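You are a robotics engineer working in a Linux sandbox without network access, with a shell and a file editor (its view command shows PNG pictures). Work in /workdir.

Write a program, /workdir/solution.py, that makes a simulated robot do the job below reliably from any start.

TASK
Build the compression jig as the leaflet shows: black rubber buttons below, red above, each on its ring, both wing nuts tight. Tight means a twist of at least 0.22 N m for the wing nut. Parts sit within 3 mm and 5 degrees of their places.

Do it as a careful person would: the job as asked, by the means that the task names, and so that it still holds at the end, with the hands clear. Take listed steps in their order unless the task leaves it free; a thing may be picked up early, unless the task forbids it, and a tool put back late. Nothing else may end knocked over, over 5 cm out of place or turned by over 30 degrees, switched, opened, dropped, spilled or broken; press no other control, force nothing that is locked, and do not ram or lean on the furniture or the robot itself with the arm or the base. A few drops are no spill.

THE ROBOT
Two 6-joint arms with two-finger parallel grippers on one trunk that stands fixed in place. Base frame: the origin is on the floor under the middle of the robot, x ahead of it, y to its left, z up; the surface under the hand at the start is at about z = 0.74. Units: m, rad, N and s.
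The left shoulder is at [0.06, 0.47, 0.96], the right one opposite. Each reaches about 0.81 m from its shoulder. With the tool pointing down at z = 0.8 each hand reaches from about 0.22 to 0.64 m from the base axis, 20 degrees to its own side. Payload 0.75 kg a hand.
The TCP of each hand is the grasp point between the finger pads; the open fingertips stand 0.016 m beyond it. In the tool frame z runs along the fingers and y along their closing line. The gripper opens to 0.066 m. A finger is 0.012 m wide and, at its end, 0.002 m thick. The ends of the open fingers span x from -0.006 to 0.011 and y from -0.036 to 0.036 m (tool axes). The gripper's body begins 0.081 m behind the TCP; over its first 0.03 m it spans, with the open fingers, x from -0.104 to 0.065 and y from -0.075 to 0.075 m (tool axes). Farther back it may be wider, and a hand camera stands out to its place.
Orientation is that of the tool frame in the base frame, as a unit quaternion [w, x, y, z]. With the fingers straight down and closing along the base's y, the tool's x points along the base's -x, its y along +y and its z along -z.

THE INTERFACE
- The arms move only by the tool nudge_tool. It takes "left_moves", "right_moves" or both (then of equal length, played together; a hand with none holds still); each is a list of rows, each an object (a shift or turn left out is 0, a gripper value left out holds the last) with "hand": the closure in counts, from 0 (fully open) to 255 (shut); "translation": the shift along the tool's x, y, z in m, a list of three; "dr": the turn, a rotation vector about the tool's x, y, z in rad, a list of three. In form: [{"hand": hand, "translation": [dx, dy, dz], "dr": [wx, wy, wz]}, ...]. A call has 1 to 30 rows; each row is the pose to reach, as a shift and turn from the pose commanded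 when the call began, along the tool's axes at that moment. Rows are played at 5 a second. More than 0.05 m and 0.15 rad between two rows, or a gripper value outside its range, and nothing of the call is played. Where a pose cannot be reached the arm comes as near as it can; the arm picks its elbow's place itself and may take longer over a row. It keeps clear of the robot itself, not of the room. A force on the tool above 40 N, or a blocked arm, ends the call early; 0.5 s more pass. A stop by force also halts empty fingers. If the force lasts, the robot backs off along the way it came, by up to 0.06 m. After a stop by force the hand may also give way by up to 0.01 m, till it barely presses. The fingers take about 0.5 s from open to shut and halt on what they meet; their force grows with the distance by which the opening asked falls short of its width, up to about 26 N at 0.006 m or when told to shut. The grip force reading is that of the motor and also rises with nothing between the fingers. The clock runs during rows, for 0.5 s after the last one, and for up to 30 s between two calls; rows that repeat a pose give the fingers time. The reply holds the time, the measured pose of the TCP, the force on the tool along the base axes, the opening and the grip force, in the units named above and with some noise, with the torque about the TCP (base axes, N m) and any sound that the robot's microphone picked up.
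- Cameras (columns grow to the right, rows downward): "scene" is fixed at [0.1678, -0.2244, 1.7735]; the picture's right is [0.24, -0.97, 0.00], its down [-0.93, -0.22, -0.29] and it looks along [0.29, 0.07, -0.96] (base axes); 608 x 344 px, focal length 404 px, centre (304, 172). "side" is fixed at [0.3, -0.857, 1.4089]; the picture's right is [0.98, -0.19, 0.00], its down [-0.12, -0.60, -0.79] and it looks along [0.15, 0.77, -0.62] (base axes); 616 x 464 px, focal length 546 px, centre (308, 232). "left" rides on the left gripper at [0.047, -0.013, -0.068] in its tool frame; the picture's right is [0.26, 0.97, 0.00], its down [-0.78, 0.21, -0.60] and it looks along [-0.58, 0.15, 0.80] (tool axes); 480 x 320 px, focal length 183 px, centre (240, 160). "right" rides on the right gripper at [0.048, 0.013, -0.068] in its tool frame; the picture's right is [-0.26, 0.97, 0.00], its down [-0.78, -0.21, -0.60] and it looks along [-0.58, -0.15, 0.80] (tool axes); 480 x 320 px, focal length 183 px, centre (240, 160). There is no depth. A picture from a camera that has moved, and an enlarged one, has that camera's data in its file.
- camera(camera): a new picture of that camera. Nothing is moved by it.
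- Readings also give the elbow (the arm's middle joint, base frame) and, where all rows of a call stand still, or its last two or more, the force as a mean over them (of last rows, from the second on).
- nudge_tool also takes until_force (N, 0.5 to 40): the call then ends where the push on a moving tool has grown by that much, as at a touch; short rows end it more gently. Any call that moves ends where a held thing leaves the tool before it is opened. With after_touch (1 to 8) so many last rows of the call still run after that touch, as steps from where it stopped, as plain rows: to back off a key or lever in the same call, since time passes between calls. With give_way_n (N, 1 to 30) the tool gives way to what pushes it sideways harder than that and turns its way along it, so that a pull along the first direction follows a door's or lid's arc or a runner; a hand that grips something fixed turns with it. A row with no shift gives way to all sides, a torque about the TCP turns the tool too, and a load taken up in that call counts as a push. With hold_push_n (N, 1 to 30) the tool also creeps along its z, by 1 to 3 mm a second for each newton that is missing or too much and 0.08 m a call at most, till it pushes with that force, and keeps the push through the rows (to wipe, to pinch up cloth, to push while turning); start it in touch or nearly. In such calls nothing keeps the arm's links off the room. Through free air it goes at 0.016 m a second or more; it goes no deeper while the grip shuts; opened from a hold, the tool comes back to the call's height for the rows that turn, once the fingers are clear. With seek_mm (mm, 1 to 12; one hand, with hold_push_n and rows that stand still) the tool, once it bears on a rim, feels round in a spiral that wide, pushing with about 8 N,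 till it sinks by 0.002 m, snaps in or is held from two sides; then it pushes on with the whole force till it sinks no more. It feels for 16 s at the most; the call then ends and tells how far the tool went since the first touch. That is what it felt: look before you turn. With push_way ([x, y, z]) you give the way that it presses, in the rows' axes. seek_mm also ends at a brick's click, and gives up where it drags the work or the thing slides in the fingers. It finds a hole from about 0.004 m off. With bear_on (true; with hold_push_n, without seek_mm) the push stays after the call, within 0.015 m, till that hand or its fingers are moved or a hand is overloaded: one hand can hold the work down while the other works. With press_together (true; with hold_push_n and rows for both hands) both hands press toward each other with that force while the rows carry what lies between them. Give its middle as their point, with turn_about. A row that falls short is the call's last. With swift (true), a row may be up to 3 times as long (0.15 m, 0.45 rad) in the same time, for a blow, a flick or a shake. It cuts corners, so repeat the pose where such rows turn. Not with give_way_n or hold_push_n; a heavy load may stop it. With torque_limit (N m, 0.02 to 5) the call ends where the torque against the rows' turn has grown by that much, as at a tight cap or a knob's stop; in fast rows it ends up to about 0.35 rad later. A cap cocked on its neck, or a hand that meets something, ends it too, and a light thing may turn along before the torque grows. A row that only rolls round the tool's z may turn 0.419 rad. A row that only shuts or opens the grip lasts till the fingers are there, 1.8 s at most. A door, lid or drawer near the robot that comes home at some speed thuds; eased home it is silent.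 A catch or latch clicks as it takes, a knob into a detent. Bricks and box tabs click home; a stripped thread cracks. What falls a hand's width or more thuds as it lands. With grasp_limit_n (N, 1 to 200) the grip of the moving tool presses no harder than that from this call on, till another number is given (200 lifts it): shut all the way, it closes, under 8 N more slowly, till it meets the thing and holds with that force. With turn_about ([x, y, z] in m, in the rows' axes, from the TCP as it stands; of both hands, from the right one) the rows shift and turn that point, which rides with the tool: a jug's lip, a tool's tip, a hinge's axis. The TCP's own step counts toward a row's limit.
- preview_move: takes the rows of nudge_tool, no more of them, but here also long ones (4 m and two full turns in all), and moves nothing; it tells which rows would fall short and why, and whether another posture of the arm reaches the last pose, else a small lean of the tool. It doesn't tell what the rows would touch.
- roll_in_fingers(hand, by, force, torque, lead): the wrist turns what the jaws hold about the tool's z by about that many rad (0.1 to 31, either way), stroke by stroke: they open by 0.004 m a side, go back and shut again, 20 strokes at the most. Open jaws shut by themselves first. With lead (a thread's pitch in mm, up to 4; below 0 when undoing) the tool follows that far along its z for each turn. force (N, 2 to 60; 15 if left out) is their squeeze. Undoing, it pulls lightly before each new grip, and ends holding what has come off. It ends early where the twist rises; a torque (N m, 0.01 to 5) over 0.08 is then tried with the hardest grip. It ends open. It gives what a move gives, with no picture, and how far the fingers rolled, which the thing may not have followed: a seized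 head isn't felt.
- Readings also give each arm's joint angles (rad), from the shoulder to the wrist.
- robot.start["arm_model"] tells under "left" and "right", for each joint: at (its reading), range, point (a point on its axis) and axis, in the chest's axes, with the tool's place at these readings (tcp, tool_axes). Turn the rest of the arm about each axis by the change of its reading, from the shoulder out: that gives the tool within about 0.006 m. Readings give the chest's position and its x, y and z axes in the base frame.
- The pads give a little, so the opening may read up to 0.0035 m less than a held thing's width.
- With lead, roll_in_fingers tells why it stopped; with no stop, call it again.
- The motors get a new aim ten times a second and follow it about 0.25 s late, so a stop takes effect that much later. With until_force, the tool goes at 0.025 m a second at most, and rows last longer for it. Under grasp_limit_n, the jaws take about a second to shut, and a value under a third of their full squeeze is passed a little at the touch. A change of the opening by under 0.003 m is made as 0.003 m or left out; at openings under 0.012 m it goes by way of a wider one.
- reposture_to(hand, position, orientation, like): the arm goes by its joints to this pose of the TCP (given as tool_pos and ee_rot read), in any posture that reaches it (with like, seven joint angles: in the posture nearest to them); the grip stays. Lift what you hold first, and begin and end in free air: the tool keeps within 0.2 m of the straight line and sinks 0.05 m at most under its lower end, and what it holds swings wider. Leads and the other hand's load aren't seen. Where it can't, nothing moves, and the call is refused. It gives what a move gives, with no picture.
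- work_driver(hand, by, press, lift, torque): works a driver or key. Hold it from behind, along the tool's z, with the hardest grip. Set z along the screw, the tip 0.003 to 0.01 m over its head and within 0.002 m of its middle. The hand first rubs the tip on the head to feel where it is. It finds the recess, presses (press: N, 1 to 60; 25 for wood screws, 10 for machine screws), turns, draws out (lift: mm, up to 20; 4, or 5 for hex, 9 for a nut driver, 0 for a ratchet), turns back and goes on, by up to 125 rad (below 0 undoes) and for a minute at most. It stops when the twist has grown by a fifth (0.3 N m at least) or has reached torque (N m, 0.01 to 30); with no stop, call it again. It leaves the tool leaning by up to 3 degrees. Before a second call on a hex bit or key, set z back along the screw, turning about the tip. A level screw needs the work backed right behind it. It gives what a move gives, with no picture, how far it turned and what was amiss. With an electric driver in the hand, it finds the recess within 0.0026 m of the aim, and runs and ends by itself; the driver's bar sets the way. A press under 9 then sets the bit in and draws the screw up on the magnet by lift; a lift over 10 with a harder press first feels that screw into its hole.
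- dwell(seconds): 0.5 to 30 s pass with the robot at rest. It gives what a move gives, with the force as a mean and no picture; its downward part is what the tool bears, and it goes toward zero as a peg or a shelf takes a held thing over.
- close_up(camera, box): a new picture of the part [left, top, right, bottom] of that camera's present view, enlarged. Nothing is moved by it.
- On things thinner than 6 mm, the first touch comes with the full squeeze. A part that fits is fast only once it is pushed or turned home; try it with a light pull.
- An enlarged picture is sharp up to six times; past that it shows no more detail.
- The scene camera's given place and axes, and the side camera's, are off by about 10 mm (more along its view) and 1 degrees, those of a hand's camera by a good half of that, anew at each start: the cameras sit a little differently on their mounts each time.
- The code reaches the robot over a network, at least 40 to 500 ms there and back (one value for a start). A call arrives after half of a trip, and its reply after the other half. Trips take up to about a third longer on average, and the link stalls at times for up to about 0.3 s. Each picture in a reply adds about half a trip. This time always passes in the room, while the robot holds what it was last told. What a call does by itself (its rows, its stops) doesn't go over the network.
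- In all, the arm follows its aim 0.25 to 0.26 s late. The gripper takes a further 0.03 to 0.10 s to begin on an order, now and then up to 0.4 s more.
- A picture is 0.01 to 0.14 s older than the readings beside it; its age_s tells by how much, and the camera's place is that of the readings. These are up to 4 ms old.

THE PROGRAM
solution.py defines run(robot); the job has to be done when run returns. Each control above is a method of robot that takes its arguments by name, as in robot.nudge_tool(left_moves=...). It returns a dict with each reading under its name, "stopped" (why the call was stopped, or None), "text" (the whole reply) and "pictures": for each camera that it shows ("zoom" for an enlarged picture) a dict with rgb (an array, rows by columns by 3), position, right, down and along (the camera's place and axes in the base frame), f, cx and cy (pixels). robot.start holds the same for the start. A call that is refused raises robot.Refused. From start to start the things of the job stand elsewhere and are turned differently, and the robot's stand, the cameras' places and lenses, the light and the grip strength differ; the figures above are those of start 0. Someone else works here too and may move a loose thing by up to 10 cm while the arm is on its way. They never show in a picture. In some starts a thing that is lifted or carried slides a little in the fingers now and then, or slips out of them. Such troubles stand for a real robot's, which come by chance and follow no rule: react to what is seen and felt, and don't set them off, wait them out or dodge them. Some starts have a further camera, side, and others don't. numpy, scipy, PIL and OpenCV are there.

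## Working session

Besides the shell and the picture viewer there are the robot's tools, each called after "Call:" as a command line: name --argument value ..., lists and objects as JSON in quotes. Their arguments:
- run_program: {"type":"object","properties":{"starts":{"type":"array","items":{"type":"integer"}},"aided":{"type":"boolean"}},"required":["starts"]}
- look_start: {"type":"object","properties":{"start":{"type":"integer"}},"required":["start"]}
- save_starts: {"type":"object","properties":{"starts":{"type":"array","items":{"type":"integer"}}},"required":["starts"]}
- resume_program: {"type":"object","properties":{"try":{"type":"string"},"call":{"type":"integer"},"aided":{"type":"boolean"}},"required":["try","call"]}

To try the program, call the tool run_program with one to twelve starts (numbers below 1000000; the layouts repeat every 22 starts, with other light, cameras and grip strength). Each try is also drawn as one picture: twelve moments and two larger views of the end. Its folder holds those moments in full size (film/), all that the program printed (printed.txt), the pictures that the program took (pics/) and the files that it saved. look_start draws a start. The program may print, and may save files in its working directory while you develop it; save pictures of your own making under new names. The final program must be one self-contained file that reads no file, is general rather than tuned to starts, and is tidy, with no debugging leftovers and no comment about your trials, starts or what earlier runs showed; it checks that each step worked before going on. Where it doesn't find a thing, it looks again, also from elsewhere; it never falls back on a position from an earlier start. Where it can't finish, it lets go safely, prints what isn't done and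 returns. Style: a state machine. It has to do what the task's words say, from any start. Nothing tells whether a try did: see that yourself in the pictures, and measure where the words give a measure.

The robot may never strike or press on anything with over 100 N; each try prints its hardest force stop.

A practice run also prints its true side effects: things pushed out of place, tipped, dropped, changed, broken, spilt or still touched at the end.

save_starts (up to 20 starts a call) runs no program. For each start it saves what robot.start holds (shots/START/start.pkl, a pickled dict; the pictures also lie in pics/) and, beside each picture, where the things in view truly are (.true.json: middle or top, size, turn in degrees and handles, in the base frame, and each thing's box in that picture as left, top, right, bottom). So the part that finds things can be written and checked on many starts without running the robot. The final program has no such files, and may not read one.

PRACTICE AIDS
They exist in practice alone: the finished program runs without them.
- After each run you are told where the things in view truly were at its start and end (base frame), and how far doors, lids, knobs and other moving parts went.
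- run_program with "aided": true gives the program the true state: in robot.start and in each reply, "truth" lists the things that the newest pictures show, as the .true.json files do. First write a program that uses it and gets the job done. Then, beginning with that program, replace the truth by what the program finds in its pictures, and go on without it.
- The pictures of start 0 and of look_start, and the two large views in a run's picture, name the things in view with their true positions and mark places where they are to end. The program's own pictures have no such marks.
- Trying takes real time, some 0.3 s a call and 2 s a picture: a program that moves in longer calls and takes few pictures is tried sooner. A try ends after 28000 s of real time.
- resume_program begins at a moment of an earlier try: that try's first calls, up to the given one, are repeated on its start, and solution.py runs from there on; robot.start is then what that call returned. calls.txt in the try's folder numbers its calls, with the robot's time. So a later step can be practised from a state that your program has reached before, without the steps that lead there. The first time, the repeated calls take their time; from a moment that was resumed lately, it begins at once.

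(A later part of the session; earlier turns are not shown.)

```bash
cd /workdir; cat src/30_view.py src/40_parts.py
```

```text
# ---------------------------------------------------------------- shapes

SKIN = 0.12 * MM


def straight(a, b, spacing):
    """Points and tangents along a straight edge."""
    count = int(norm(b - a) / spacing) + 1
    return np.c_[a + (b - a) * (np.arange(count)[:, None] + 0.5) / count, np.tile(unit(b - a), (count, 1))]


def circle(centre, radius, spacing):
    """Points and tangents round a level circle."""
    count = max(int(2 * PI * radius / spacing), 16)
    R = spin(2, np.arange(count) * 2 * PI / count)
    return np.c_[centre + radius * R[..., 0], R[..., 1]]


class Drum:
    """An upright cylinder, perhaps with a bore."""

    def __init__(self, radius, low, high, x=0.0, bore=0.0):
        self.radius, self.low, self.high, self.bore = radius * MM, low * MM, high * MM, bore * MM
        self.foot = np.array([x * MM, 0, 0])
        self.corners = np.vstack([circle(self.foot + UP * z, self.radius, 1)[:, :3] for z in (self.low, self.high)])

    def edges(self, eye, spacing):
        found = [circle(self.foot + UP * z, self.radius, spacing) for z in (self.low, self.high)]
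        if self.bore:
            found += [circle(self.foot + UP * z, self.bore, spacing) for z in (self.low, self.high)]
        to_eye = (eye - self.foot) * [1, 1, 0]
        if norm(to_eye) > self.radius:
            half = np.arccos(self.radius / norm(to_eye))
            for R in spin(2, [half, -half]):
                side = self.foot + self.radius * R @ unit(to_eye)
                found.append(straight(side + UP * self.low, side + UP * self.high, spacing))
        return np.vstack(found)

    def hides(self, eye, points):
        start, rays = eye - self.foot, points - eye + 1e-12
        a, b = (rays[:, :2] ** 2).sum(1), rays[:, :2] @ start[:2]
        root = np.sqrt(np.maximum(b * b - a * (start[:2] @ start[:2] - (self.radius - SKIN) ** 2), 0))
        caps = (np.array([[self.low + SKIN], [self.high - SKIN]]) - start[2]) / rays[:, 2]
        enter = np.maximum(np.maximum((-b - root) / a, caps.min(0)), 0)
        return enter < np.minimum(np.minimum((-b + root) / a, caps.max(0)), 1)


class Block:
    """A convex solid between two polygons with matching corners."""

    def __init__(self, first, second):
        first, second = np.array(first, float) * MM, np.array(second, float) * MM
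        self.corners = np.vstack([first, second])
        self.faces = np.unique(ConvexHull(self.corners).equations.round(9), axis=0)
        self.lines = [pair for a, b in ((first, np.roll(first, 1, 0)), (second, np.roll(second, 1, 0)),
                                        (first, second)) for pair in zip(a, b)]

    @staticmethod
    def box(length, width, low, high, middle=0.0):
        corners = np.array([[1, 1], [-1, 1], [-1, -1], [1, -1]]) * [length / 2, width / 2] + [middle, 0]
        return Block(np.c_[corners, [low] * 4], np.c_[corners, [high] * 4])

    def edges(self, eye, spacing):
        return np.vstack([straight(a, b, spacing) for a, b in self.lines])

    def hides(self, eye, points):
        slope = (points - eye) @ self.faces[:, :3].T + 1e-15
        crossing = -(self.faces[:, :3] @ eye + self.faces[:, 3] + SKIN) / slope
        return np.where(slope < 0, crossing, 0).max(1) < np.where(slope > 0, crossing, 1).min(1).clip(None, 1)


class Shape:
    """Solids, with circles drawn on them (centre, radius, whether a dark line) and loose lines."""

    def __init__(self, solids, circles=(), lines=()):
        self.solids, self.circles, self.lines = solids, circles, lines
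        self.corners = np.vstack([s.corners for s in solids] + [np.array(line) for line in lines])
        self.radius = norm(self.corners, axis=1).max()

    def hides(self, eye, points):
        hidden = np.zeros(len(points), bool)
        for solid in self.solids:
            hidden |= solid.hides(eye, points)
        return hidden

    def outline(self, eye, spacing):
        """Rows of point, tangent and dark-line flag for all the edges that the eye can see."""
        found = [(s.edges(eye, spacing), 0) for s in self.solids]
        found += [(straight(a, b, spacing), 0) for a, b in self.lines]
        found += [(circle(np.array(c) * MM, r * MM, spacing), dark) for c, r, dark in self.circles]
        rows = np.vstack([np.c_[edge, np.full(len(edge), dark)] for edge, dark in found])
        return rows[~self.hides(eye, rows[:, :3])]


def finger_shapes(width):
    """The fingers at this opening: the edges that the hand camera sees, and solids that hide things."""
    lines, solids = [], []
    for mirror in (np.array([1, 1, 1]), np.array([1, -1, 1])):
        y = width / MM / 2 + 0.44
        near, far = np.array([-1.6, y, 15.05]), np.array([8.4, y, 15.05])
        outer = far + [0, 1.6, 0]
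        chain = [near + 50 * np.array([-.363, .101, -1]), near, far, outer, outer + 34 * np.array([.191, .462, -1])]
        lines += [(a * mirror * MM, b * mirror * MM) for a, b in zip(chain, chain[1:])]
        tip = np.array([[-2.3, y - 0.8, 15.6], [9.1, y - 0.8, 15.6], [9.1, y + 2.4, 15.6], [-2.3, y + 2.4, 15.6]])
        root = np.array([[-25, y + 5, -45], [21, y + 5, -45], [21, y + 31, -45], [-25, y + 31, -45]])
        solids.append(Block(tip * mirror, root * mirror))
    return Shape([], lines=lines), Shape(solids)


# ---------------------------------------------------------------- pictures

def zoom_box(wide, centre, radius):
    """The part of a camera's whole picture that holds a ball, given in the camera's frame."""
    rows, columns = wide["rgb"].shape[:2]
    depth = max(centre[2], 0.02)
    u, v = wide["f"] * centre[:2] / depth + [wide["cx"], wide["cy"]]
    half = np.clip(wide["f"] * radius * norm(centre) / depth ** 2, rows / 11, rows / 2)
    wide_half = half * columns / rows
    u, v = np.clip(u, wide_half, columns - wide_half), np.clip(v, half, rows - half)
    return [int(u - wide_half), int(v - half), int(u + wide_half), int(v + half)]


def sample(image, pixels):
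    flat = pixels.astype(np.float32).reshape(len(pixels), -1, 2)
    values = cv2.remap(image, flat[..., 0], flat[..., 1], cv2.INTER_LINEAR, borderMode=cv2.BORDER_REPLICATE)
    return values.reshape(pixels.shape[:-1] + image.shape[2:])


class View:
    """A picture, the pose of its camera and the things (shape, pose) that may hide others in it."""

    def __init__(self, picture, camera, blockers=()):
        self.rgb, self.camera, self.blockers = picture["rgb"], camera, list(blockers)
        self.f, self.centre = picture["f"], np.array([picture["cx"], picture["cy"]]) - 0.5
        self.size = np.array(self.rgb.shape[1::-1])
        self.log = cv2.GaussianBlur(np.log(self.rgb.astype(np.float32) + 25), (0, 0), 0.7)
        self.maps = {}

    @property
    def eye(self):
        return self.camera[:3, 3]

    def pixels(self, points):
        local = (points - self.eye) @ self.camera[:3, :3]
        return local[..., :2] / np.maximum(local[..., 2:], 1e-3) * self.f + self.centre

    def ray(self, pixel):
        return self.camera[:3, :3] @ np.r_[(pixel - self.centre) / self.f, 1]

    def pixel_size(self, point):
        return max((point - self.eye) @ self.camera[:3, 2], 0.03) / self.f

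    def hit(self, pixel, level):
        """Where the ray through a pixel meets a level plane."""
        ray = self.ray(pixel)
        return self.eye + ray * (level - self.eye[2]) / ray[2]

    def inside(self, pixels, border=3):
        return ((pixels > border) & (pixels < self.size - 1 - border)).all(-1)

    def hidden(self, points, others=()):
        hidden = np.zeros(len(points), bool)
        for shape, T in self.blockers + list(others):
            back = inv(T)
            hidden |= shape.hides(carry(back, self.eye), carry(back, points))
        return hidden

    def outline(self, shape, T, others=(), gap=5):
        """The visible edges of a shape: points on it, their pixels, normals and dark-line flags."""
        spacing = max(gap * self.pixel_size(T[:3, 3]), shape.radius / 40)
        rows = shape.outline(carry(inv(T), self.eye), spacing)
        points = carry(T, rows[:, :3])
        pixels = self.pixels(points)
        along = unit(self.pixels(points + 1e-4 * rows[:, 3:6] @ T[:3, :3].T) - pixels)
        keep = self.inside(pixels) & ~self.hidden(points, others)
        return rows[keep, :3], pixels[keep], (along[:, ::-1] * [1, -1])[keep], rows[keep, 6] > 0

    def nearest_edges(self, pixels, normals, dark, reach):
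        """For each pixel the offset along its normal to the best edge nearby, and whether there is one."""
        offsets = np.arange(-2 * np.ceil(reach) - 4, 2 * np.ceil(reach) + 5) / 2
        strip = sample(self.log, pixels[:, None] + normals[:, None] * offsets[:, None])
        grey = strip.mean(-1)
        line = 2 * np.maximum(np.minimum(grey[:, 8:], grey[:, :-8]) - grey[:, 4:-4], 0)
        strength = np.where(dark[:, None], line, norm(strip[:, 6:-2] - strip[:, 2:-6], axis=-1))
        offsets = offsets[4:-4]
        peaks = np.zeros_like(strength)
        middle = strength[:, 1:-1]
        peaks[:, 1:-1] = middle * (middle >= strength[:, 2:]) * (middle >= strength[:, :-2])
        best = (np.sqrt(peaks) * np.exp(-0.5 * (offsets / (0.8 * reach)) ** 2)).argmax(1)
        top = peaks[np.arange(len(best)), best]
        weights = np.maximum(strength - 0.6 * top[:, None], 0) * (abs(offsets - offsets[best, None]) < 1.6)
        return (weights * offsets).sum(1) / (weights.sum(1) + 1e-9), top > 0.05

    def edge_maps(self, shrink):
        """How much like an edge each place looks, for eight directions of the normal."""
        if shrink not in self.maps:
            small = cv2.GaussianBlur(self.log, (0, 0), 0.4 * shrink)[::shrink, ::shrink]
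            dy, dx = np.gradient(small, axis=(0, 1))
            maps = np.array([norm(dx * np.cos(a) + dy * np.sin(a), axis=-1) for a in np.arange(8) * PI / 8])
            maps = np.maximum(maps - 1.2 * np.roll(maps, 4, 0), 0).astype(np.float32)
            self.maps[shrink] = np.array([cv2.GaussianBlur(m / (m + 0.06), (0, 0), 0.7) for m in maps])
        return self.maps[shrink]

    def search(self, shape, guesses, reach, others=(), level=True, shrink=None):
        """Slides each guessed pose over the picture by up to reach (m); returns (score, pose), best first."""
        size = self.pixel_size(guesses[0][:3, 3])
        shrink = shrink or int(np.clip(shape.radius / size / 22, 1, 4))
        span = int(min(reach / size, 400) / shrink) + 1
        maps = np.pad(self.edge_maps(shrink), ((0, 0), (span, span + 1), (span, span + 1)), constant_values=0.08)
        found = []
        for T in guesses:
            _, pixels, normals, _ = self.outline(shape, T, others, gap=2 * shrink + 1)
            if len(pixels) < 12:
                continue
            bins = np.round(np.arctan2(normals[:, 1], normals[:, 0]) / PI * 8).astype(int) % 8
            votes = sum(maps[k, v:v + 2 * span + 1, u:u + 2 * span + 1]
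                        for k, (u, v) in zip(bins, np.round(pixels / shrink).astype(int)))
            v, u = np.unravel_index(votes.argmax(), votes.shape)
            to_thing = T[:3, 3] - self.eye
            ray = self.ray(self.pixels(T[:3, 3]) + shrink * (np.array([u, v]) - span))
            way = UP if level else self.camera[:3, 2]
            if (to_thing @ way) * (ray @ way) > 0:
                found.append((votes.max() / (len(pixels) + 15),
                              shifted(T, ray * (to_thing @ way) / (ray @ way) - to_thing)))
        return sorted(found, key=lambda entry: -entry[0])


class Fit:
    """The pose at which a shape's edges lie best on the edges in some views.

    sights holds (view, shape, other things); spread says how far (m, rad) the pose may stray from anchor.
    """

    def __init__(self, sights, start, spread, anchor=None, reaches=(8, 5, 3, 2)):
        anchor = start if anchor is None else anchor
        prior = np.diag(1 / np.asarray(spread, float) ** 2)
        self.pose, self.support, self.count, self.information = start, 0.0, 0, np.zeros((6, 6))
        for reach in reaches:
            matches = [m for m in (self.match(*sight, reach) for sight in sights) if m]
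            if not matches:
                return
            found = np.concatenate([m[4] for m in matches])
            for _ in range(3):
                miss, J = map(np.concatenate, zip(*[self.misses(*m[:4]) for m in matches]))
                weights = found / (1 + (miss / (0.22 * reach)) ** 2) * min(1, 40 * len(matches) / len(miss)) / 0.16
                self.information = J.T @ (J * weights[:, None])
                pull = J.T @ (weights * miss) + prior @ difference(self.pose, anchor)
                self.pose = twisted(self.pose, -np.linalg.solve(self.information + prior, pull))
            self.count = len(miss)
            tolerance = max(1.2, 0.25 * MM / sights[0][0].pixel_size(self.pose[:3, 3]))
            self.support = float(np.mean(found * np.clip(1.5 - 0.75 * abs(miss) / tolerance, 0, 1)))

    @property
    def trust(self):
        """The share of the shape's edges that were found, marked down where few of them are in view."""
        return self.support * self.count / (self.count + 6)

    def match(self, view, shape, others, reach):
        points, pixels, normals, dark = view.outline(shape, self.pose, others)
        if len(points) < 8:
            return None
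        offsets, found = view.nearest_edges(pixels, normals, dark, reach)
        return view, points, pixels + normals * offsets[:, None], normals, found

    def misses(self, view, points, targets, normals):
        arms = points @ self.pose[:3, :3].T
        local = (arms + self.pose[:3, 3] - view.eye) @ view.camera[:3, :3]
        flat = local[:, :2] / local[:, 2:]
        slope = np.c_[normals, -(normals * flat).sum(1)] * view.f / local[:, 2:] @ view.camera[:3, :3].T
        return ((flat * view.f + view.centre - targets) * normals).sum(1), np.c_[slope, np.cross(arms, slope)]


# ---------------------------------------------------------------- the parts (sizes in mm)

TABLE, BOARD_TOP = 0.740, 0.752
BASE_TOP = BOARD_TOP + 12 * MM
STUD_X, STUD_TOP, RING_X = 70, 65, 36
STUDS, RINGS = (-STUD_X, STUD_X), (-RING_X, 0, RING_X)
THREAD_PITCH = 1.25 * MM
WING = np.array([[6, -8.7], [14.7, -6], [20, 1], [18.9, 8.5], [12.3, 8.5], [6.2, -1]])
BOARD_HALF = np.array([160, 350]) * MM
BEAM_FRONT = 0.195


def wing(side):
    return Block(*[np.c_[side * WING[:, 0], [y] * 6, WING[:, 1]] for y in (-1.85, 1.85)])


SHAPES = {
    "base": Shape([Block.box(189, 69.5, -11.9, 0)] + [Drum(3.95, 0, STUD_TOP - 1.1, x) for x in STUDS],
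                  [((x, 0, 0), 15.6, 1) for x in RINGS] + [((x, 0, STUD_TOP), 3, 0) for x in STUDS]),
    "plate": Shape([Block.box(169.3, 49.5, -4, 4)],
                   [((x, 0, 4), 15.6, 1) for x in RINGS] + [((x, 0, 4), 4.7, 0) for x in STUDS]),
    "spacer": Shape([Drum(10.9, -4.8, 4.8, bore=4.9)]),
    "washer": Shape([Drum(11.5, -2, 2, bore=4.4)]),
    "black": Shape([Drum(14.4, -6, 6)]),
    "red": Shape([Drum(14.4, -6, 6)]),
    "nut": Shape([Drum(8, -10, 0, bore=4.4), wing(1), wing(-1)]),
    "board": Shape([Block.box(*2 * BOARD_HALF / MM, -12, 0)]),
    "risers": Shape([Block.box(160, 44, -10, 0)]),
    "peg": Shape([Drum(9, -8, 0)]),
    "leaflet": Shape([Block.box(140 - x, 440, 0, 2.3 * x + 9, middle=70 + x / 2) for x in range(0, 124, 4)]),
    "beam": Shape([Block.box(2 * BEAM_FRONT / MM, 1220, 0, 850)])}
BOARD_RIM = Shape([], lines=SHAPES["board"].solids[0].lines[4:8])
STANDS = {"plate": "risers", "washer": "peg"}

# The leaflet's steps: the part, where along the base it goes, and how high its underside then is.
LAYERS = (("spacer", STUDS, 0), ("black", RINGS, 0), ("plate", (0,), 12.5),
          ("spacer", STUDS, 20.5), ("red", RINGS, 20.5), ("plate", (0,), 33),
          ("washer", STUDS, 41), ("nut", STUDS, 45))
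BUTTONS = ("black", "red")


class Thing:
    """Something on the bench, or, with its pose given in the base's frame, a seat of the jig."""

    def __init__(self, kind, T):
        self.kind, self.shape, self.pose = kind, SHAPES[kind], T

    @property
    def place(self):
        return self.pose[:3, 3]

    @property
    def corners(self):
        return carry(self.pose, self.shape.corners)


def laid(kind, R, place, level):
    """The pose with the orientation R in which a part touches a level surface at this place."""
    return pose([place[0], place[1], level - (SHAPES[kind].corners @ R[2]).min()], R)


def leaflet_seats():
    return [Thing(kind, laid(kind, np.eye(3), (x * MM, 0), level * MM)) for kind, row, level in LAYERS for x in row]


class Relief:
    """Height maps of some things, a millimetre to the cell: a fine one, and a coarse one with wide margins."""

    CORNER, SIZE = np.array([-0.1, -0.9]), np.array([1200, 1800])

    def __init__(self, things):
        self.fine, self.coarse = np.full((2, *self.SIZE), TABLE, np.float32)
        solids = [carry(thing.pose, solid.corners) for thing in things for solid in thing.shape.solids]
        for corners in sorted(solids, key=lambda corners: corners[:, 2].max()):
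            hull = cv2.convexHull(self.cells(corners)[:, ::-1].astype(np.int32))
            for heights, margin in ((self.fine, 1), (self.coarse, 8)):
                cv2.fillConvexPoly(heights, hull, corners[:, 2].max())
                cv2.polylines(heights, [hull], True, corners[:, 2].max(), 2 * margin)

    def cells(self, points):
        return np.clip(((points[..., :2] - self.CORNER) / MM + 0.5).astype(int), 0, self.SIZE - 1)

    def under(self, points, coarse=False):
        cells = self.cells(points)
        return (self.coarse if coarse else self.fine)[cells[..., 0], cells[..., 1]].astype(float)

    def clearance(self, points, coarse=False):
        return (points[..., 2] - self.under(points, coarse)).min(-1)
```

```bash
cd /workdir; cat src/50_survey.py src/70_sight.py
```

```text
# ---------------------------------------------------------------- finding things

LYING, PROPPED = spin(0, PI / 2), spin(0, 124 * DEG)
FLAT_SPREAD = [6 * MM, 6 * MM, 2 * MM, DEG, DEG, 0.3]
LOOSE_SPREAD = [6 * MM, 6 * MM, 2.5 * MM, 0.25, 0.25, 0.3]


def headings(step, full=360):
    return spin(2, np.arange(0, full, step) * DEG)


def resting_poses(kind, place, ground):
    """The ways in which a part may lie at this place: flat, on its side, or leaning on a step nearby."""
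    if kind in ("base", "plate"):
        return [laid(kind, R, place, ground.under(place)) for R in headings(3, 180)]
    if kind == "nut":
        lying = headings(15) @ LYING
        level = [*headings(15, 180), *lying, *headings(15) @ PROPPED,
                 *lying @ spin(2, 17 * DEG), *lying @ spin(2, -17 * DEG)]
        leaning = lying
    elif kind == "washer":
        level = leaning = [np.eye(3)]
    else:
        level, leaning = [np.eye(3), *headings(15, 180) @ LYING], [np.eye(3)]
    ways = headings(15)[..., 0]
    near, around = ground.under(place + 4 * MM * ways), ground.under(place + 15 * MM * ways)
    poses = [laid(kind, R, place, height) for height in {near.min(), near.max()} for R in level]
    if 5 * MM < np.ptp(around):
        downhill = unit((around < around.max() - 5 * MM) @ ways)
        for tilt in (20, 33, 46):
            for swing in (0,) if kind == "nut" else (-30, -15, 0, 15, 30):
                turn = rot_exp(np.cross(UP, spin(2, swing * DEG) @ downhill) * tilt * DEG)
                poses += [laid(kind, turn @ R, place, around.min()) for R in leaning]
    return poses


def locate(view, kind, place, reach, ground, others=(), reaches=(8, 5, 3, 2)):
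    """The best fit of a part that rests within reach of a place; None if there is none."""
    fits, room = [], {True: 3, False: 5}
    for _, T in view.search(SHAPES[kind], resting_poses(kind, place, ground), reach, others):
        flat, corners = bool(lean_of(T) < 3 * DEG), Thing(kind, T).corners
        if room[flat] and np.quantile(ground.under(corners) - corners[:, 2], 0.85) < 6 * MM:
            room[flat] -= 1
            fit = Fit([(view, SHAPES[kind], others)], T, FLAT_SPREAD if flat else LOOSE_SPREAD, reaches=reaches)
            fits.append((fit.trust + 0.04 * flat, len(fits), fit))
    return max(fits)[2] if fits else None


def ring_mean(mask, inner, outer):
    """The mean of a mask between two distances (cells) from each cell."""
    distance = np.hypot(*np.mgrid[-outer:outer + 1, -outer:outer + 1])
    kernel = ((distance >= inner) & (distance <= outer)).astype(np.float32)
    return cv2.filter2D(mask.astype(np.float32), -1, kernel / kernel.sum())


class Overview:
    """Several views joined into a map of the board's surroundings, with colours relative to its wood."""

    HALF = np.array([380, 620])

    def __init__(self, views, board):
        self.views, self.board = views, board
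        x, y = np.mgrid[-self.HALF[0]:self.HALF[0], -self.HALF[1]:self.HALF[1]] * MM
        self.points = carry(board, np.stack([x, y, np.full(x.shape, 6 * MM)], -1))
        self.outside = np.maximum(abs(x) - BOARD_HALF[0], abs(y) - BOARD_HALF[1])
        self.source, best = np.full(x.shape, -1), np.zeros(x.shape)
        colours = np.zeros(self.points.shape, np.float32)
        for number, view in enumerate(views):
            pixels = view.pixels(self.points)
            worth = np.minimum(np.minimum(pixels, view.size - pixels).min(-1), 150) / view.pixel_size(board[:3, 3]) ** 2
            worth[self.shadows(view, view.blockers)] = 0
            wood = (worth > 0) & (self.outside < 0)
            if wood.sum() > 5000:
                seen, better = sample(view.log, pixels), worth > best
                colours[better] = seen[better] - np.median(seen[wood][::7], axis=0)
                self.source[better], best[better] = number, worth[better]
        red, yellow, light = colours[..., 0] - colours[..., 1], colours[..., 1] - colours[..., 2], colours.mean(-1)
        grey = (abs(red + 0.04) < 0.16) & (yellow > -0.36)
        dark, steel = grey & (light < -0.5), grey & (yellow < -0.08) & (light > -0.55)
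        self.pale = grey & (light > -0.3) & (self.source >= 0)
        holes = np.minimum(3 * (ring_mean(light, 7, 10) - ring_mean(light, 0, 3)), 0.9) - ring_mean(steel, 14, 18)
        self.masks = {"base": steel, "plate": steel, "nut": steel, "washer": dark, "black": dark,
                      "red": red > 0.3, "spacer": (yellow > 0.1) & (red < 0.25)}
        self.holes = holes * (ring_mean(light, 6, 9).clip(None, 0) > -0.2)
        self.table = self.table_top(np.dstack([red, yellow]))

    def table_top(self, hues):
        """The cells over the table: those hemmed in by the hue that is found round the board."""
        hue = np.median(hues[(self.outside > 5 * MM) & (self.outside < 25 * MM)], axis=0)
        top = (norm(hues - hue, axis=-1) < 0.22) | (self.outside < 25 * MM)
        top = cv2.morphologyEx(top.astype(np.uint8), cv2.MORPH_CLOSE, np.ones((7, 7), np.uint8))
        outline = max(cv2.findContours(top, cv2.RETR_EXTERNAL, cv2.CHAIN_APPROX_SIMPLE)[0], key=cv2.contourArea)
        return cv2.drawContours(np.zeros_like(top), [outline], 0, 1, -1) > 0

    def shadows(self, view, things):
        """The cells that these (shape, pose) cover in a view."""
        covered = np.zeros(self.source.shape, np.uint8)
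        for shape, T in things:
            for solid in shape.solids:
                feet = np.array([view.hit(pixel, self.points[0, 0, 2]) for pixel in view.pixels(carry(T, solid.corners))])
                cells = np.clip(carry(inv(self.board), feet)[:, :2] / MM + self.HALF, -5000, 5000)
                cv2.fillConvexPoly(covered, cv2.convexHull(cells[:, ::-1].astype(np.int32)), 1)
        return cv2.dilate(covered, np.ones((5, 5), np.uint8)) > 0

    def likeness(self, kind, known):
        """How much each cell looks like the middle of such a part, leaving out the things already known."""
        free = self.table.copy()
        for number, view in enumerate(self.views):
            free &= ~(self.shadows(view, known) & (self.source == number))
        mask = self.masks[kind] & free
        if kind in ("base", "plate"):
            return ring_mean(mask, 0, 45) * (self.outside < 30 * MM)
        if kind == "washer":
            return ring_mean(mask, 6, 10) - ring_mean(mask, 0, 3) - 2 * ring_mean(mask, 15, 19)
        if kind == "nut":
            return 1.5 * ring_mean(mask, 0, 15) - 2 * ring_mean(mask, 26, 32)
        if kind == "spacer":
            return np.maximum(ring_mean(mask, 0, 10) - ring_mean(mask, 15, 19), self.holes * free)
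        return ring_mean(mask, 0, 11) - ring_mean(mask, 20, 24)

    def find(self, kind, count, known, ground, decoys=()):
        """The count likeliest parts of a kind; known holds the things that they cannot be."""
        others = [(thing.shape, thing.pose) for thing in known]
        likeness, shape, found = self.likeness(kind, others), SHAPES[kind], []
        likeness *= np.interp(self.outside, [20 * MM, 120 * MM], [1, 0.5])
        large = shape.radius > 50 * MM
        for _ in range(count + 3):
            cell = np.unravel_index(likeness.argmax(), likeness.shape)
            like, view = likeness[cell], self.views[self.source[cell]]
            if like < 0.1:
                break
            cv2.circle(likeness, (int(cell[1]), int(cell[0])), 40 if large else 20, 0, -1)
            pixel = view.pixels(self.points[cell])
            ray = np.array([view.hit(pixel, level) for level in np.arange(0.82, TABLE, -2 * MM)])
            place = ray[np.argmax(ray[:, 2] - ground.under(ray) < 7 * MM)]
            fit = locate(view, kind, place, 60 * MM if large else 7 * MM, ground, others,
                         reaches=(6, 4, 3, 2) if large else (3, 2, 2))
            if fit and fit.trust > 0.4:
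                doubt = sum(norm(fit.pose[:2, 3] - decoy[:2]) < 15 * MM for decoy in decoys)
                found.append((fit.trust + 0.6 * like - 0.4 * doubt, Thing(kind, fit.pose)))
        chosen = []
        for _, thing in sorted(found, key=lambda entry: -entry[0]):
            if all(norm(thing.place - other.place) > (45 if large else 12) * MM for other in chosen):
                chosen.append(thing)
        return chosen[:count]

    def leaflet(self):
        """The leaflet's stand, known by the lower edge of the large pale sheet behind the board."""
        sheet = self.pale & (self.outside > 4 * MM)
        sheet[:self.HALF[0]] = False
        sheet = cv2.morphologyEx(sheet.astype(np.uint8), cv2.MORPH_OPEN, np.ones((5, 5), np.uint8))
        sheet = cv2.morphologyEx(sheet, cv2.MORPH_CLOSE, np.ones((9, 9), np.uint8))
        outlines = cv2.findContours(sheet, cv2.RETR_EXTERNAL, cv2.CHAIN_APPROX_NONE)[0]
        for outline in sorted(outlines, key=cv2.contourArea, reverse=True)[:3]:
            corners = cv2.approxPolyDP(cv2.convexHull(outline), 6, True)[:, 0, ::-1]
            sides = [(a, b) for a, b in zip(corners, np.roll(corners, 1, 0))
                     if abs(b[1] - a[1]) > 300 and max(a[0], b[0]) < 2 * self.HALF[0] - 10]
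            if sides:
                ends = []
                for cell in map(tuple, min(sides, key=lambda side: side[0][0] + side[1][0])):
                    view = self.views[self.source[cell]]
                    ends.append(view.hit(view.pixels(self.points[cell]), TABLE))
                along = ends[1] - ends[0]
                return Thing("leaflet", pose(np.mean(ends, 0), spin(2, -np.arctan(along[0] / along[1]))))
        return Thing("leaflet", self.board @ pose([BOARD_HALF[0] + 20 * MM, 0, TABLE - BOARD_TOP]))


class Bench:
    """What is known of the things on the table, and the fixed camera that surveys them."""

    def __init__(self, robot):
        self.robot = robot
        self.camera = self.board = self.base = None
        self.fixtures, self.loose, self.decoys = [], [], []
        self.seats, self.built = leaflet_seats(), []

    def jig(self):
        """The parts that are on the base already."""
        return [Thing(seat.kind, self.base.pose @ seat.pose) for seat in self.built]

    def furniture(self):
        return [self.board, Thing("beam", pose()), *self.fixtures]

    def relief(self, without=()):
        return Relief([t for t in self.furniture() + [self.base] + self.jig() + self.loose if t not in without])

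    def ground(self):
        """The surfaces that a loose part may rest on."""
        return self.relief(without=self.loose)

    def blockers(self, without=None):
        return [(t.shape, t.pose) for t in [self.base] + self.jig() + self.loose if t is not without]

    def open_seats(self):
        return [seat for seat in self.seats if seat not in self.built]

    def missing(self, kind):
        return sum(seat.kind == kind for seat in self.open_seats())

    def photograph(self):
        """The fixed camera's whole picture and enlargements that cover the board, which is found at first use."""
        wide = self.robot.camera(camera="scene")["pictures"]["scene"]
        first = self.board is None
        if first:
            camera = pose(wide["position"], proper(np.array([wide["right"], wide["down"], wide["along"]]).T))
            view = View(wide, camera)
            guesses = [pose([0.5, 0, BOARD_TOP], R) for R in spin(2, np.arange(-20, 21, 2) * DEG)]
            board = Fit([(view, BOARD_RIM, ())], view.search(BOARD_RIM, guesses, 0.25)[0][1], [0.03] * 6).pose
        else:
            camera, board = self.camera, self.board.pose
        views = [View(wide, camera)]
        for middle in carry(inv(camera) @ board, [(x, y, 0) for x in (-0.11, 0.11) for y in (-0.3, 0, 0.3)]):
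            tile = self.robot.close_up(camera="scene", box=zoom_box(wide, middle, 0.155))
            views.append(View(tile["pictures"]["zoom"], camera))
        if first:
            fit = Fit([(view, BOARD_RIM, ()) for view in views[1:]], board, [0.03] * 6, reaches=(6, 4, 3, 2))
            if fit.support < 0.5:
                raise Setback("the board is not to be seen")
            self.board = Thing("board", pose([*fit.pose[:2, 3], BOARD_TOP], spin(2, yaw_of(fit.pose))))
            self.camera = self.board.pose @ inv(fit.pose) @ camera
            for view in views:
                view.camera = self.camera
        return views

    def survey(self, load, more_views=()):
        """Finds the base and all the parts that are still loose, except the load of a hand."""
        views = self.photograph() + list(more_views)
        overview = Overview(views, self.board.pose)
        first = not self.fixtures
        self.find_base(overview)
        if first:
            self.fixtures.append(overview.leaflet())
        self.loose = []
        for kind in ("plate", "red", "spacer", "washer", "black", "nut"):
            known = self.jig() + self.loose
            if kind in ("plate", "nut"):
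                known = known + [self.base]
            else:
                known = [thing for thing in known if thing.kind != "plate"]
            ground = self.ground()
            if first and kind in STANDS:
                ground.fine += np.ptp(SHAPES[STANDS[kind]].corners[:, 2])
            count = self.missing(kind) - bool(load and load.kind == kind)
            found = overview.find(kind, count, known, ground, self.decoys)
            if first and kind in STANDS:
                self.fixtures += [Thing(STANDS[kind], shifted(levelled(t.pose), UP * t.shape.corners[:, 2].min()))
                                  for t in found]
            self.loose += found

    def find_base(self, overview):
        """Looks for the base where it was, and then all over the board."""
        if self.base:
            stack = [(thing.shape, thing.pose) for thing in self.jig()]
            fit = Fit([(view, self.base.shape, stack) for view in overview.views[1:]], self.base.pose,
                      FLAT_SPREAD, reaches=(4, 3, 2))
            if fit.trust > 0.55:
                self.base.pose = on_board(fit.pose)
                return
        found = overview.find("base", 1, [], Relief([Thing("board", self.board.pose @ pose(R=np.diag([1.3, 1.2, 1])))]))
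        if not found:
            raise Setback("the base is not to be seen")
        base = on_board(found[0].pose)
        if self.base and base[:3, 0] @ self.base.pose[:3, 0] < 0:
            base = base @ pose(R=spin(2, PI))
        self.base = Thing("base", base)

    def register(self, base):
        """Shifts all that the fixed camera has told, so that the base is where the hands see it."""
        shift = base @ inv(self.base.pose)
        self.camera = shift @ self.camera
        for thing in [self.board, self.base] + self.fixtures + self.loose:
            thing.pose = shift @ thing.pose


def on_board(base):
    """The pose of the base, set exactly level on the board."""
    return pose([base[0, 3], base[1, 3], BASE_TOP], spin(2, yaw_of(base)))


# ---------------------------------------------------------------- seeing with the hands

def viewpoints(arm, target, relief, room):
    """Tool poses from which the hand camera looks at a point with room to spare, the easiest first."""
    turns = np.array([R @ spin(1, lean * DEG) @ spin(0, roll * DEG) @ DOWN
                      for R in headings(20) for lean in (-45, -30, -15, 0, 15, 30) for roll in (-18, 0, 18)])
    ways = turns @ arm.mount[:3, :3] @ unit(np.array([0, -0.25, 1]))
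    tools = np.vstack([pose(target - distance * ways - turns @ arm.mount[:3, 3], turns)[ways[:, 2] < -0.6]
                       for distance in (0.2, 0.235, 0.28)])
    q = arm.chain.inverse(tools)
    hand = np.vstack([finger_points(FULL_OPENING), body_points(arm.side)])
    good = (arm.reaches(q, 0.15) & (abs(q[:, 3]) < 1.1) & (abs(q[:, 5]) < 2.2)
            & (relief.clearance(carry(tools, hand), coarse=True) > room))
    eyes = carry(tools[good], arm.mount[None, :3, 3])[:, 0] - target
    cost = norm(eyes, axis=1) / 0.1 - 2 * unit(eyes)[:, 2] + 0.3 * abs(q[good] - arm.q)[:, 3:].sum(1)
    return tools[good][cost.argsort()]


def best_fit(view, shape, guesses, reach, spread, others=(), anchor=None, reaches=(8, 5, 3, 2), tries=3):
    """Searches a view round some guessed poses and fits the shape at the likeliest ones, and at the first guess."""
    found = view.search(shape, guesses, reach, others, level=False)[:tries]
    fits = [Fit([(view, shape, others)], T, spread, anchor, reaches) for T in guesses[:1] + [T for _, T in found]]
    return max(fits, key=lambda fit: fit.trust + 0.03 * (fit is fits[0]))


def fit_mount(arm):
    """Finds where the hand camera sits, from where it sees the fingers at three openings."""
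    sights, tip = [], pose(FINGERTIP)
    for opening in (36 * MM, 50 * MM, FULL_OPENING):
        lines = finger_shapes(arm.grip(opening, rows=2))[0].lines
        picture = arm.robot.close_up(camera=arm.side, box=[135, 75, 360, 225])["pictures"]["zoom"]
        sights.append((View(picture, NOMINAL_MOUNT[arm.side]),
                       Shape([], lines=[(a - FINGERTIP, b - FINGERTIP) for a, b in lines]), ()))
    view, shape, _ = sights[1]
    guesses = [shifted(tip, view.camera[:3, 2] * depth * MM) for depth in range(-12, 13, 3)]
    fits = [Fit(sights, T, [0.01] * 3 + [0.012] * 3, tip, reaches=(10, 6, 4, 3, 2, 2))
            for _, T in view.search(shape, guesses, 18 * MM, level=False, shrink=2)[:3]]
    fit = max(fits, key=lambda fit: fit.trust)
    if fit.trust > 0.7:
        arm.mount = tip @ inv(fit.pose) @ NOMINAL_MOUNT[arm.side]
    return fit.trust > 0.7


class Calibration:
    """Finds the offsets of the arms' joints, and the true place of the base, from views of the base."""

    JOINT_SPREAD = [0.02, 0.02, 0.02, 0.05, 0.05, 0.05]
    MOUNT_SPREAD = [0.5 * MM] * 3 + [0.5 * DEG] * 3
    PLAY = np.diag([0.5 * MM] * 3 + [0.2 * DEG] * 3)

    def __init__(self, arms, base):
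        self.arms, self.base, self.surveyed = arms, base, state_of(base)
        self.mounts, self.sightings = {}, []
        self.spread = np.r_[15 * MM, 15 * MM, 2 * DEG, (self.JOINT_SPREAD + self.MOUNT_SPREAD) * len(arms)]
        self.solution = np.zeros(len(self.spread))

    def readings(self, arm):
        return [read for seer, read, *_ in self.sightings if seer is arm]

    def next_view(self, arm, relief, tried):
        """The easiest view at first, and then the one whose joints are least like those tried before."""
        tools = viewpoints(arm, carry(self.base, UP * 15 * MM), relief, (35 if self.readings(arm) else 50) * MM)[:250]
        if not len(tools):
            raise Setback(f"the {arm.side} hand cannot get a view of the base")
        if not tried:
            return tools[0]
        apart = norm((arm.chain.inverse(tools)[:, None] - tried) * [1, 2, 1.5, 1.3, 1.5, 0.6], axis=-1).min(1)
        return tools[apart.argmax()]

    def add_view(self, arm):
        known = len(self.readings(arm))
        view = arm.look(carry(self.base, UP * 15 * MM), 0.11 if known else 0.15)
        guesses = [twisted(self.base, np.r_[view.camera[:3, 2] * depth * MM, 0, 0, yaw * DEG])
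                   for depth in (-14, 0, 14) for yaw in range(-9, 10, 3)]
        fit = best_fit(view, SHAPES["base"], guesses, 0.03 if known else 0.06, [0.02] * 3 + [0.1] * 3,
                       reaches=(14, 10, 6, 4, 3, 2, 2))
        if fit.trust > 0.65:
            self.mounts.setdefault(arm, arm.mount)
            weights = inv(np.linalg.cholesky(4 * inv(fit.information) + self.PLAY ** 2))
            self.sightings.append((arm, arm.read, inv(view.camera) @ fit.pose, weights))
            self.solution = least_squares(self.misses, self.solution, loss="soft_l1", f_scale=2).x
            self.base, settings = self.unpack(self.solution)
            for seer, (offsets, mount) in settings.items():
                seer.offsets, seer.mount = offsets, mount

    def unpack(self, solution):
        values, settings = solution * self.spread, {}
        for arm, own in zip(self.arms, values[3:].reshape(-1, 12)):
            if arm in self.mounts:
                settings[arm] = own[:6], twisted(pose(FINGERTIP), own[6:]) @ pose(-FINGERTIP) @ self.mounts[arm]
        return base_at(self.surveyed + values[:3]), settings

    def misses(self, solution):
        base, settings = self.unpack(solution)
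        return np.concatenate([solution] + [
            weights @ difference(arm.chain.forward(read + settings[arm][0]) @ settings[arm][1] @ T, base)
            for arm, read, T, weights in self.sightings])


class Load:
    """A part in a hand; held is its pose in the tool's frame."""

    def __init__(self, arm, grip, thing):
        self.arm, self.grip, self.kind, self.shape = arm, grip, thing.kind, thing.shape
        self.held = grip.settled(inv(arm.tool) @ thing.pose)

    @property
    def pose(self):
        return self.arm.tool @ self.held

    @property
    def foot(self):
        """The middle of the part's underside, in the tool's frame."""
        heights = self.shape.corners[:, 2]
        return carry(self.held, UP * (heights.min() if self.pose[2, 2] > 0 else heights.max()))

    def points(self):
        low, high = self.shape.corners.min(0), self.shape.corners.max(0)
        grid = np.meshgrid(np.linspace(low[0], high[0], 15), np.linspace(low[1], high[1], 5), [low[2], high[2]])
        return carry(self.held, np.stack(grid, -1).reshape(-1, 3) if self.kind == "plate" else self.shape.corners)

    def is_held(self):
        return -5.5 * MM < self.arm.width - self.grip.width < 3.5 * MM

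    def sight(self, nearby=None):
        """Sees how the part lies between the fingers, where it may have slid or swung."""
        if not self.is_held():
            raise Setback(f"the {self.kind} is not in the fingers as it should be")
        view = self.arm.look(self.held[:3, 3], self.shape.radius + 7 * MM, pose())
        swings = (0, -4, 4, -9, 9) if self.kind == "plate" else (0, -12, 12, -25, 25)
        guesses = [twisted(self.held, np.r_[0, 0, 0, 0, swing * DEG, 0]) for swing in swings]
        if self.kind == "nut":
            guesses = [T @ pose(R=R) for T in guesses for R in spin(2, np.array([0, -15, 15]) * DEG)]
        spread = [3 * MM, 0.5 * MM, 2 * MM] + ([0.2] * 3 if self.kind == "nut" else [0.06, 0.3, 0.06])
        others = [(nearby.shape, inv(self.arm.tool) @ nearby.pose)] if nearby else []
        fit = best_fit(view, self.shape, guesses, 6 * MM, spread, others, self.held, (12, 8, 5, 3, 2, 2), tries=5)
        if fit.trust > 0.45:
            self.held = fit.pose
        return fit.trust > 0.45


class Seating:
    """The fine moves that bring a load to a seat of the base, as that hand has just seen it."""

    FEELING = np.array([(0, 0), (0, 0), (1.3, 0), (-1.3, 0), (0, 1.3), (0, -1.3), (2.4, 0), (-2.4, 0)]) * MM

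    def __init__(self, load, base, seat, planned):
        self.load, self.arm, self.base, self.seat, self.planned = load, load.arm, base, seat, planned
        self.offset = np.zeros(3)

    def tool(self, height):
        """The tool pose near the planned one that holds the part upright, so high over its seat."""
        part = levelled(inv(self.base) @ self.planned @ self.load.held)
        if self.seat.kind == "plate":
            part = twisted(part, np.r_[0, 0, 0, 0, 0, -wrap(yaw_of(part), PI)])
        return self.base @ pose(self.seat.place + self.offset + UP * height, part[:3, :3]) @ inv(self.load.held)

    def miss(self):
        """Where the part is, relative to its seat."""
        return carry(inv(self.base), self.load.pose[:3, 3]) - self.seat.place

    def overreach(self):
        """How far the fingertips stand out below the part."""
        tool = self.tool(0)
        lowest = carry(tool, finger_points(self.arm.width))[:, 2].min()
        return max(carry(tool, self.load.foot)[2] - lowest, 0)

    def set_on_ring(self):
        arm, load = self.arm, self.load
        arm.move(self.tool(self.overreach() + 6 * MM), pace=0.01)
        load.sight(Thing("base", self.base))
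        for _ in range(3):
            rest = self.overreach()
            arm.settle(self.tool(rest + 4.5 * MM), load.foot, within=1.0 * MM, height=3 * MM, tries=3)
            arm.nudge(self.tool(rest + 0.5 * MM), load.foot, SHORT_REACH, pace=0.003, free=False)
            arm.settle(self.tool(rest + 0.5 * MM), load.foot, within=0.5 * MM, height=1.5 * MM, tries=3, free=False)
            load.sight(Thing("base", self.base))
            if norm(self.miss()[:2]) < 1.1 * MM and self.miss()[2] < rest + 2.5 * MM:
                return
        if norm(self.miss()[:2]) > 2 * MM or self.miss()[2] > rest + 4 * MM:
            raise Setback(f"the {load.kind} button does not go to its ring")

    def slip_on(self, top, base):
        """Gets the part's hole over the stud's top, feeling round a little where it does not go at once."""
        arm, load = self.arm, self.load
        for offset in self.FEELING:
            self.offset = self.base[:3, :3].T @ self.planned[:3, :2] @ offset * [1, 1, 0]
            arm.move(self.tool(top + 6 * MM), pace=0.01)
            if not load.sight(base):
                raise Setback(f"the {load.kind} is not to be seen in the fingers")
            arm.settle(self.tool(top + 4 * MM), load.foot, within=0.5 * MM, height=1.5 * MM)
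            pitch = load.grip.angle(load.held)
            arm.nudge(self.tool(top - 6 * MM), load.foot, SHORT_REACH, pace=0.002, free=False)
            load.sight(base)
            swing = abs(wrap(load.grip.angle(load.held) - pitch, PI))
            if self.miss()[2] < top - 3.2 * MM and swing < (1.5 if load.kind == "plate" else 8) * DEG:
                return
        raise Setback(f"the {load.kind} does not go onto the stud")

    def slide_down(self, rest):
        arm, load = self.arm, self.load
        rest += self.overreach()
        self.offset = self.miss() * [0.5, 0.5, 0]
        for _ in range(4):
            arm.move(self.tool(rest - 1.5 * MM), pace=0.005, free=False)
            if self.miss()[2] < rest + 3 * MM and load.kind != "plate":
                return
            load.sight()
            if self.miss()[2] < rest + 3 * MM and lean_of(inv(self.base) @ load.pose) < 3 * DEG:
                return
            arm.move(self.tool(self.miss()[2] + 2 * MM), pace=0.003, free=False)
        raise Setback(f"the {load.kind} sticks on its way down")
```

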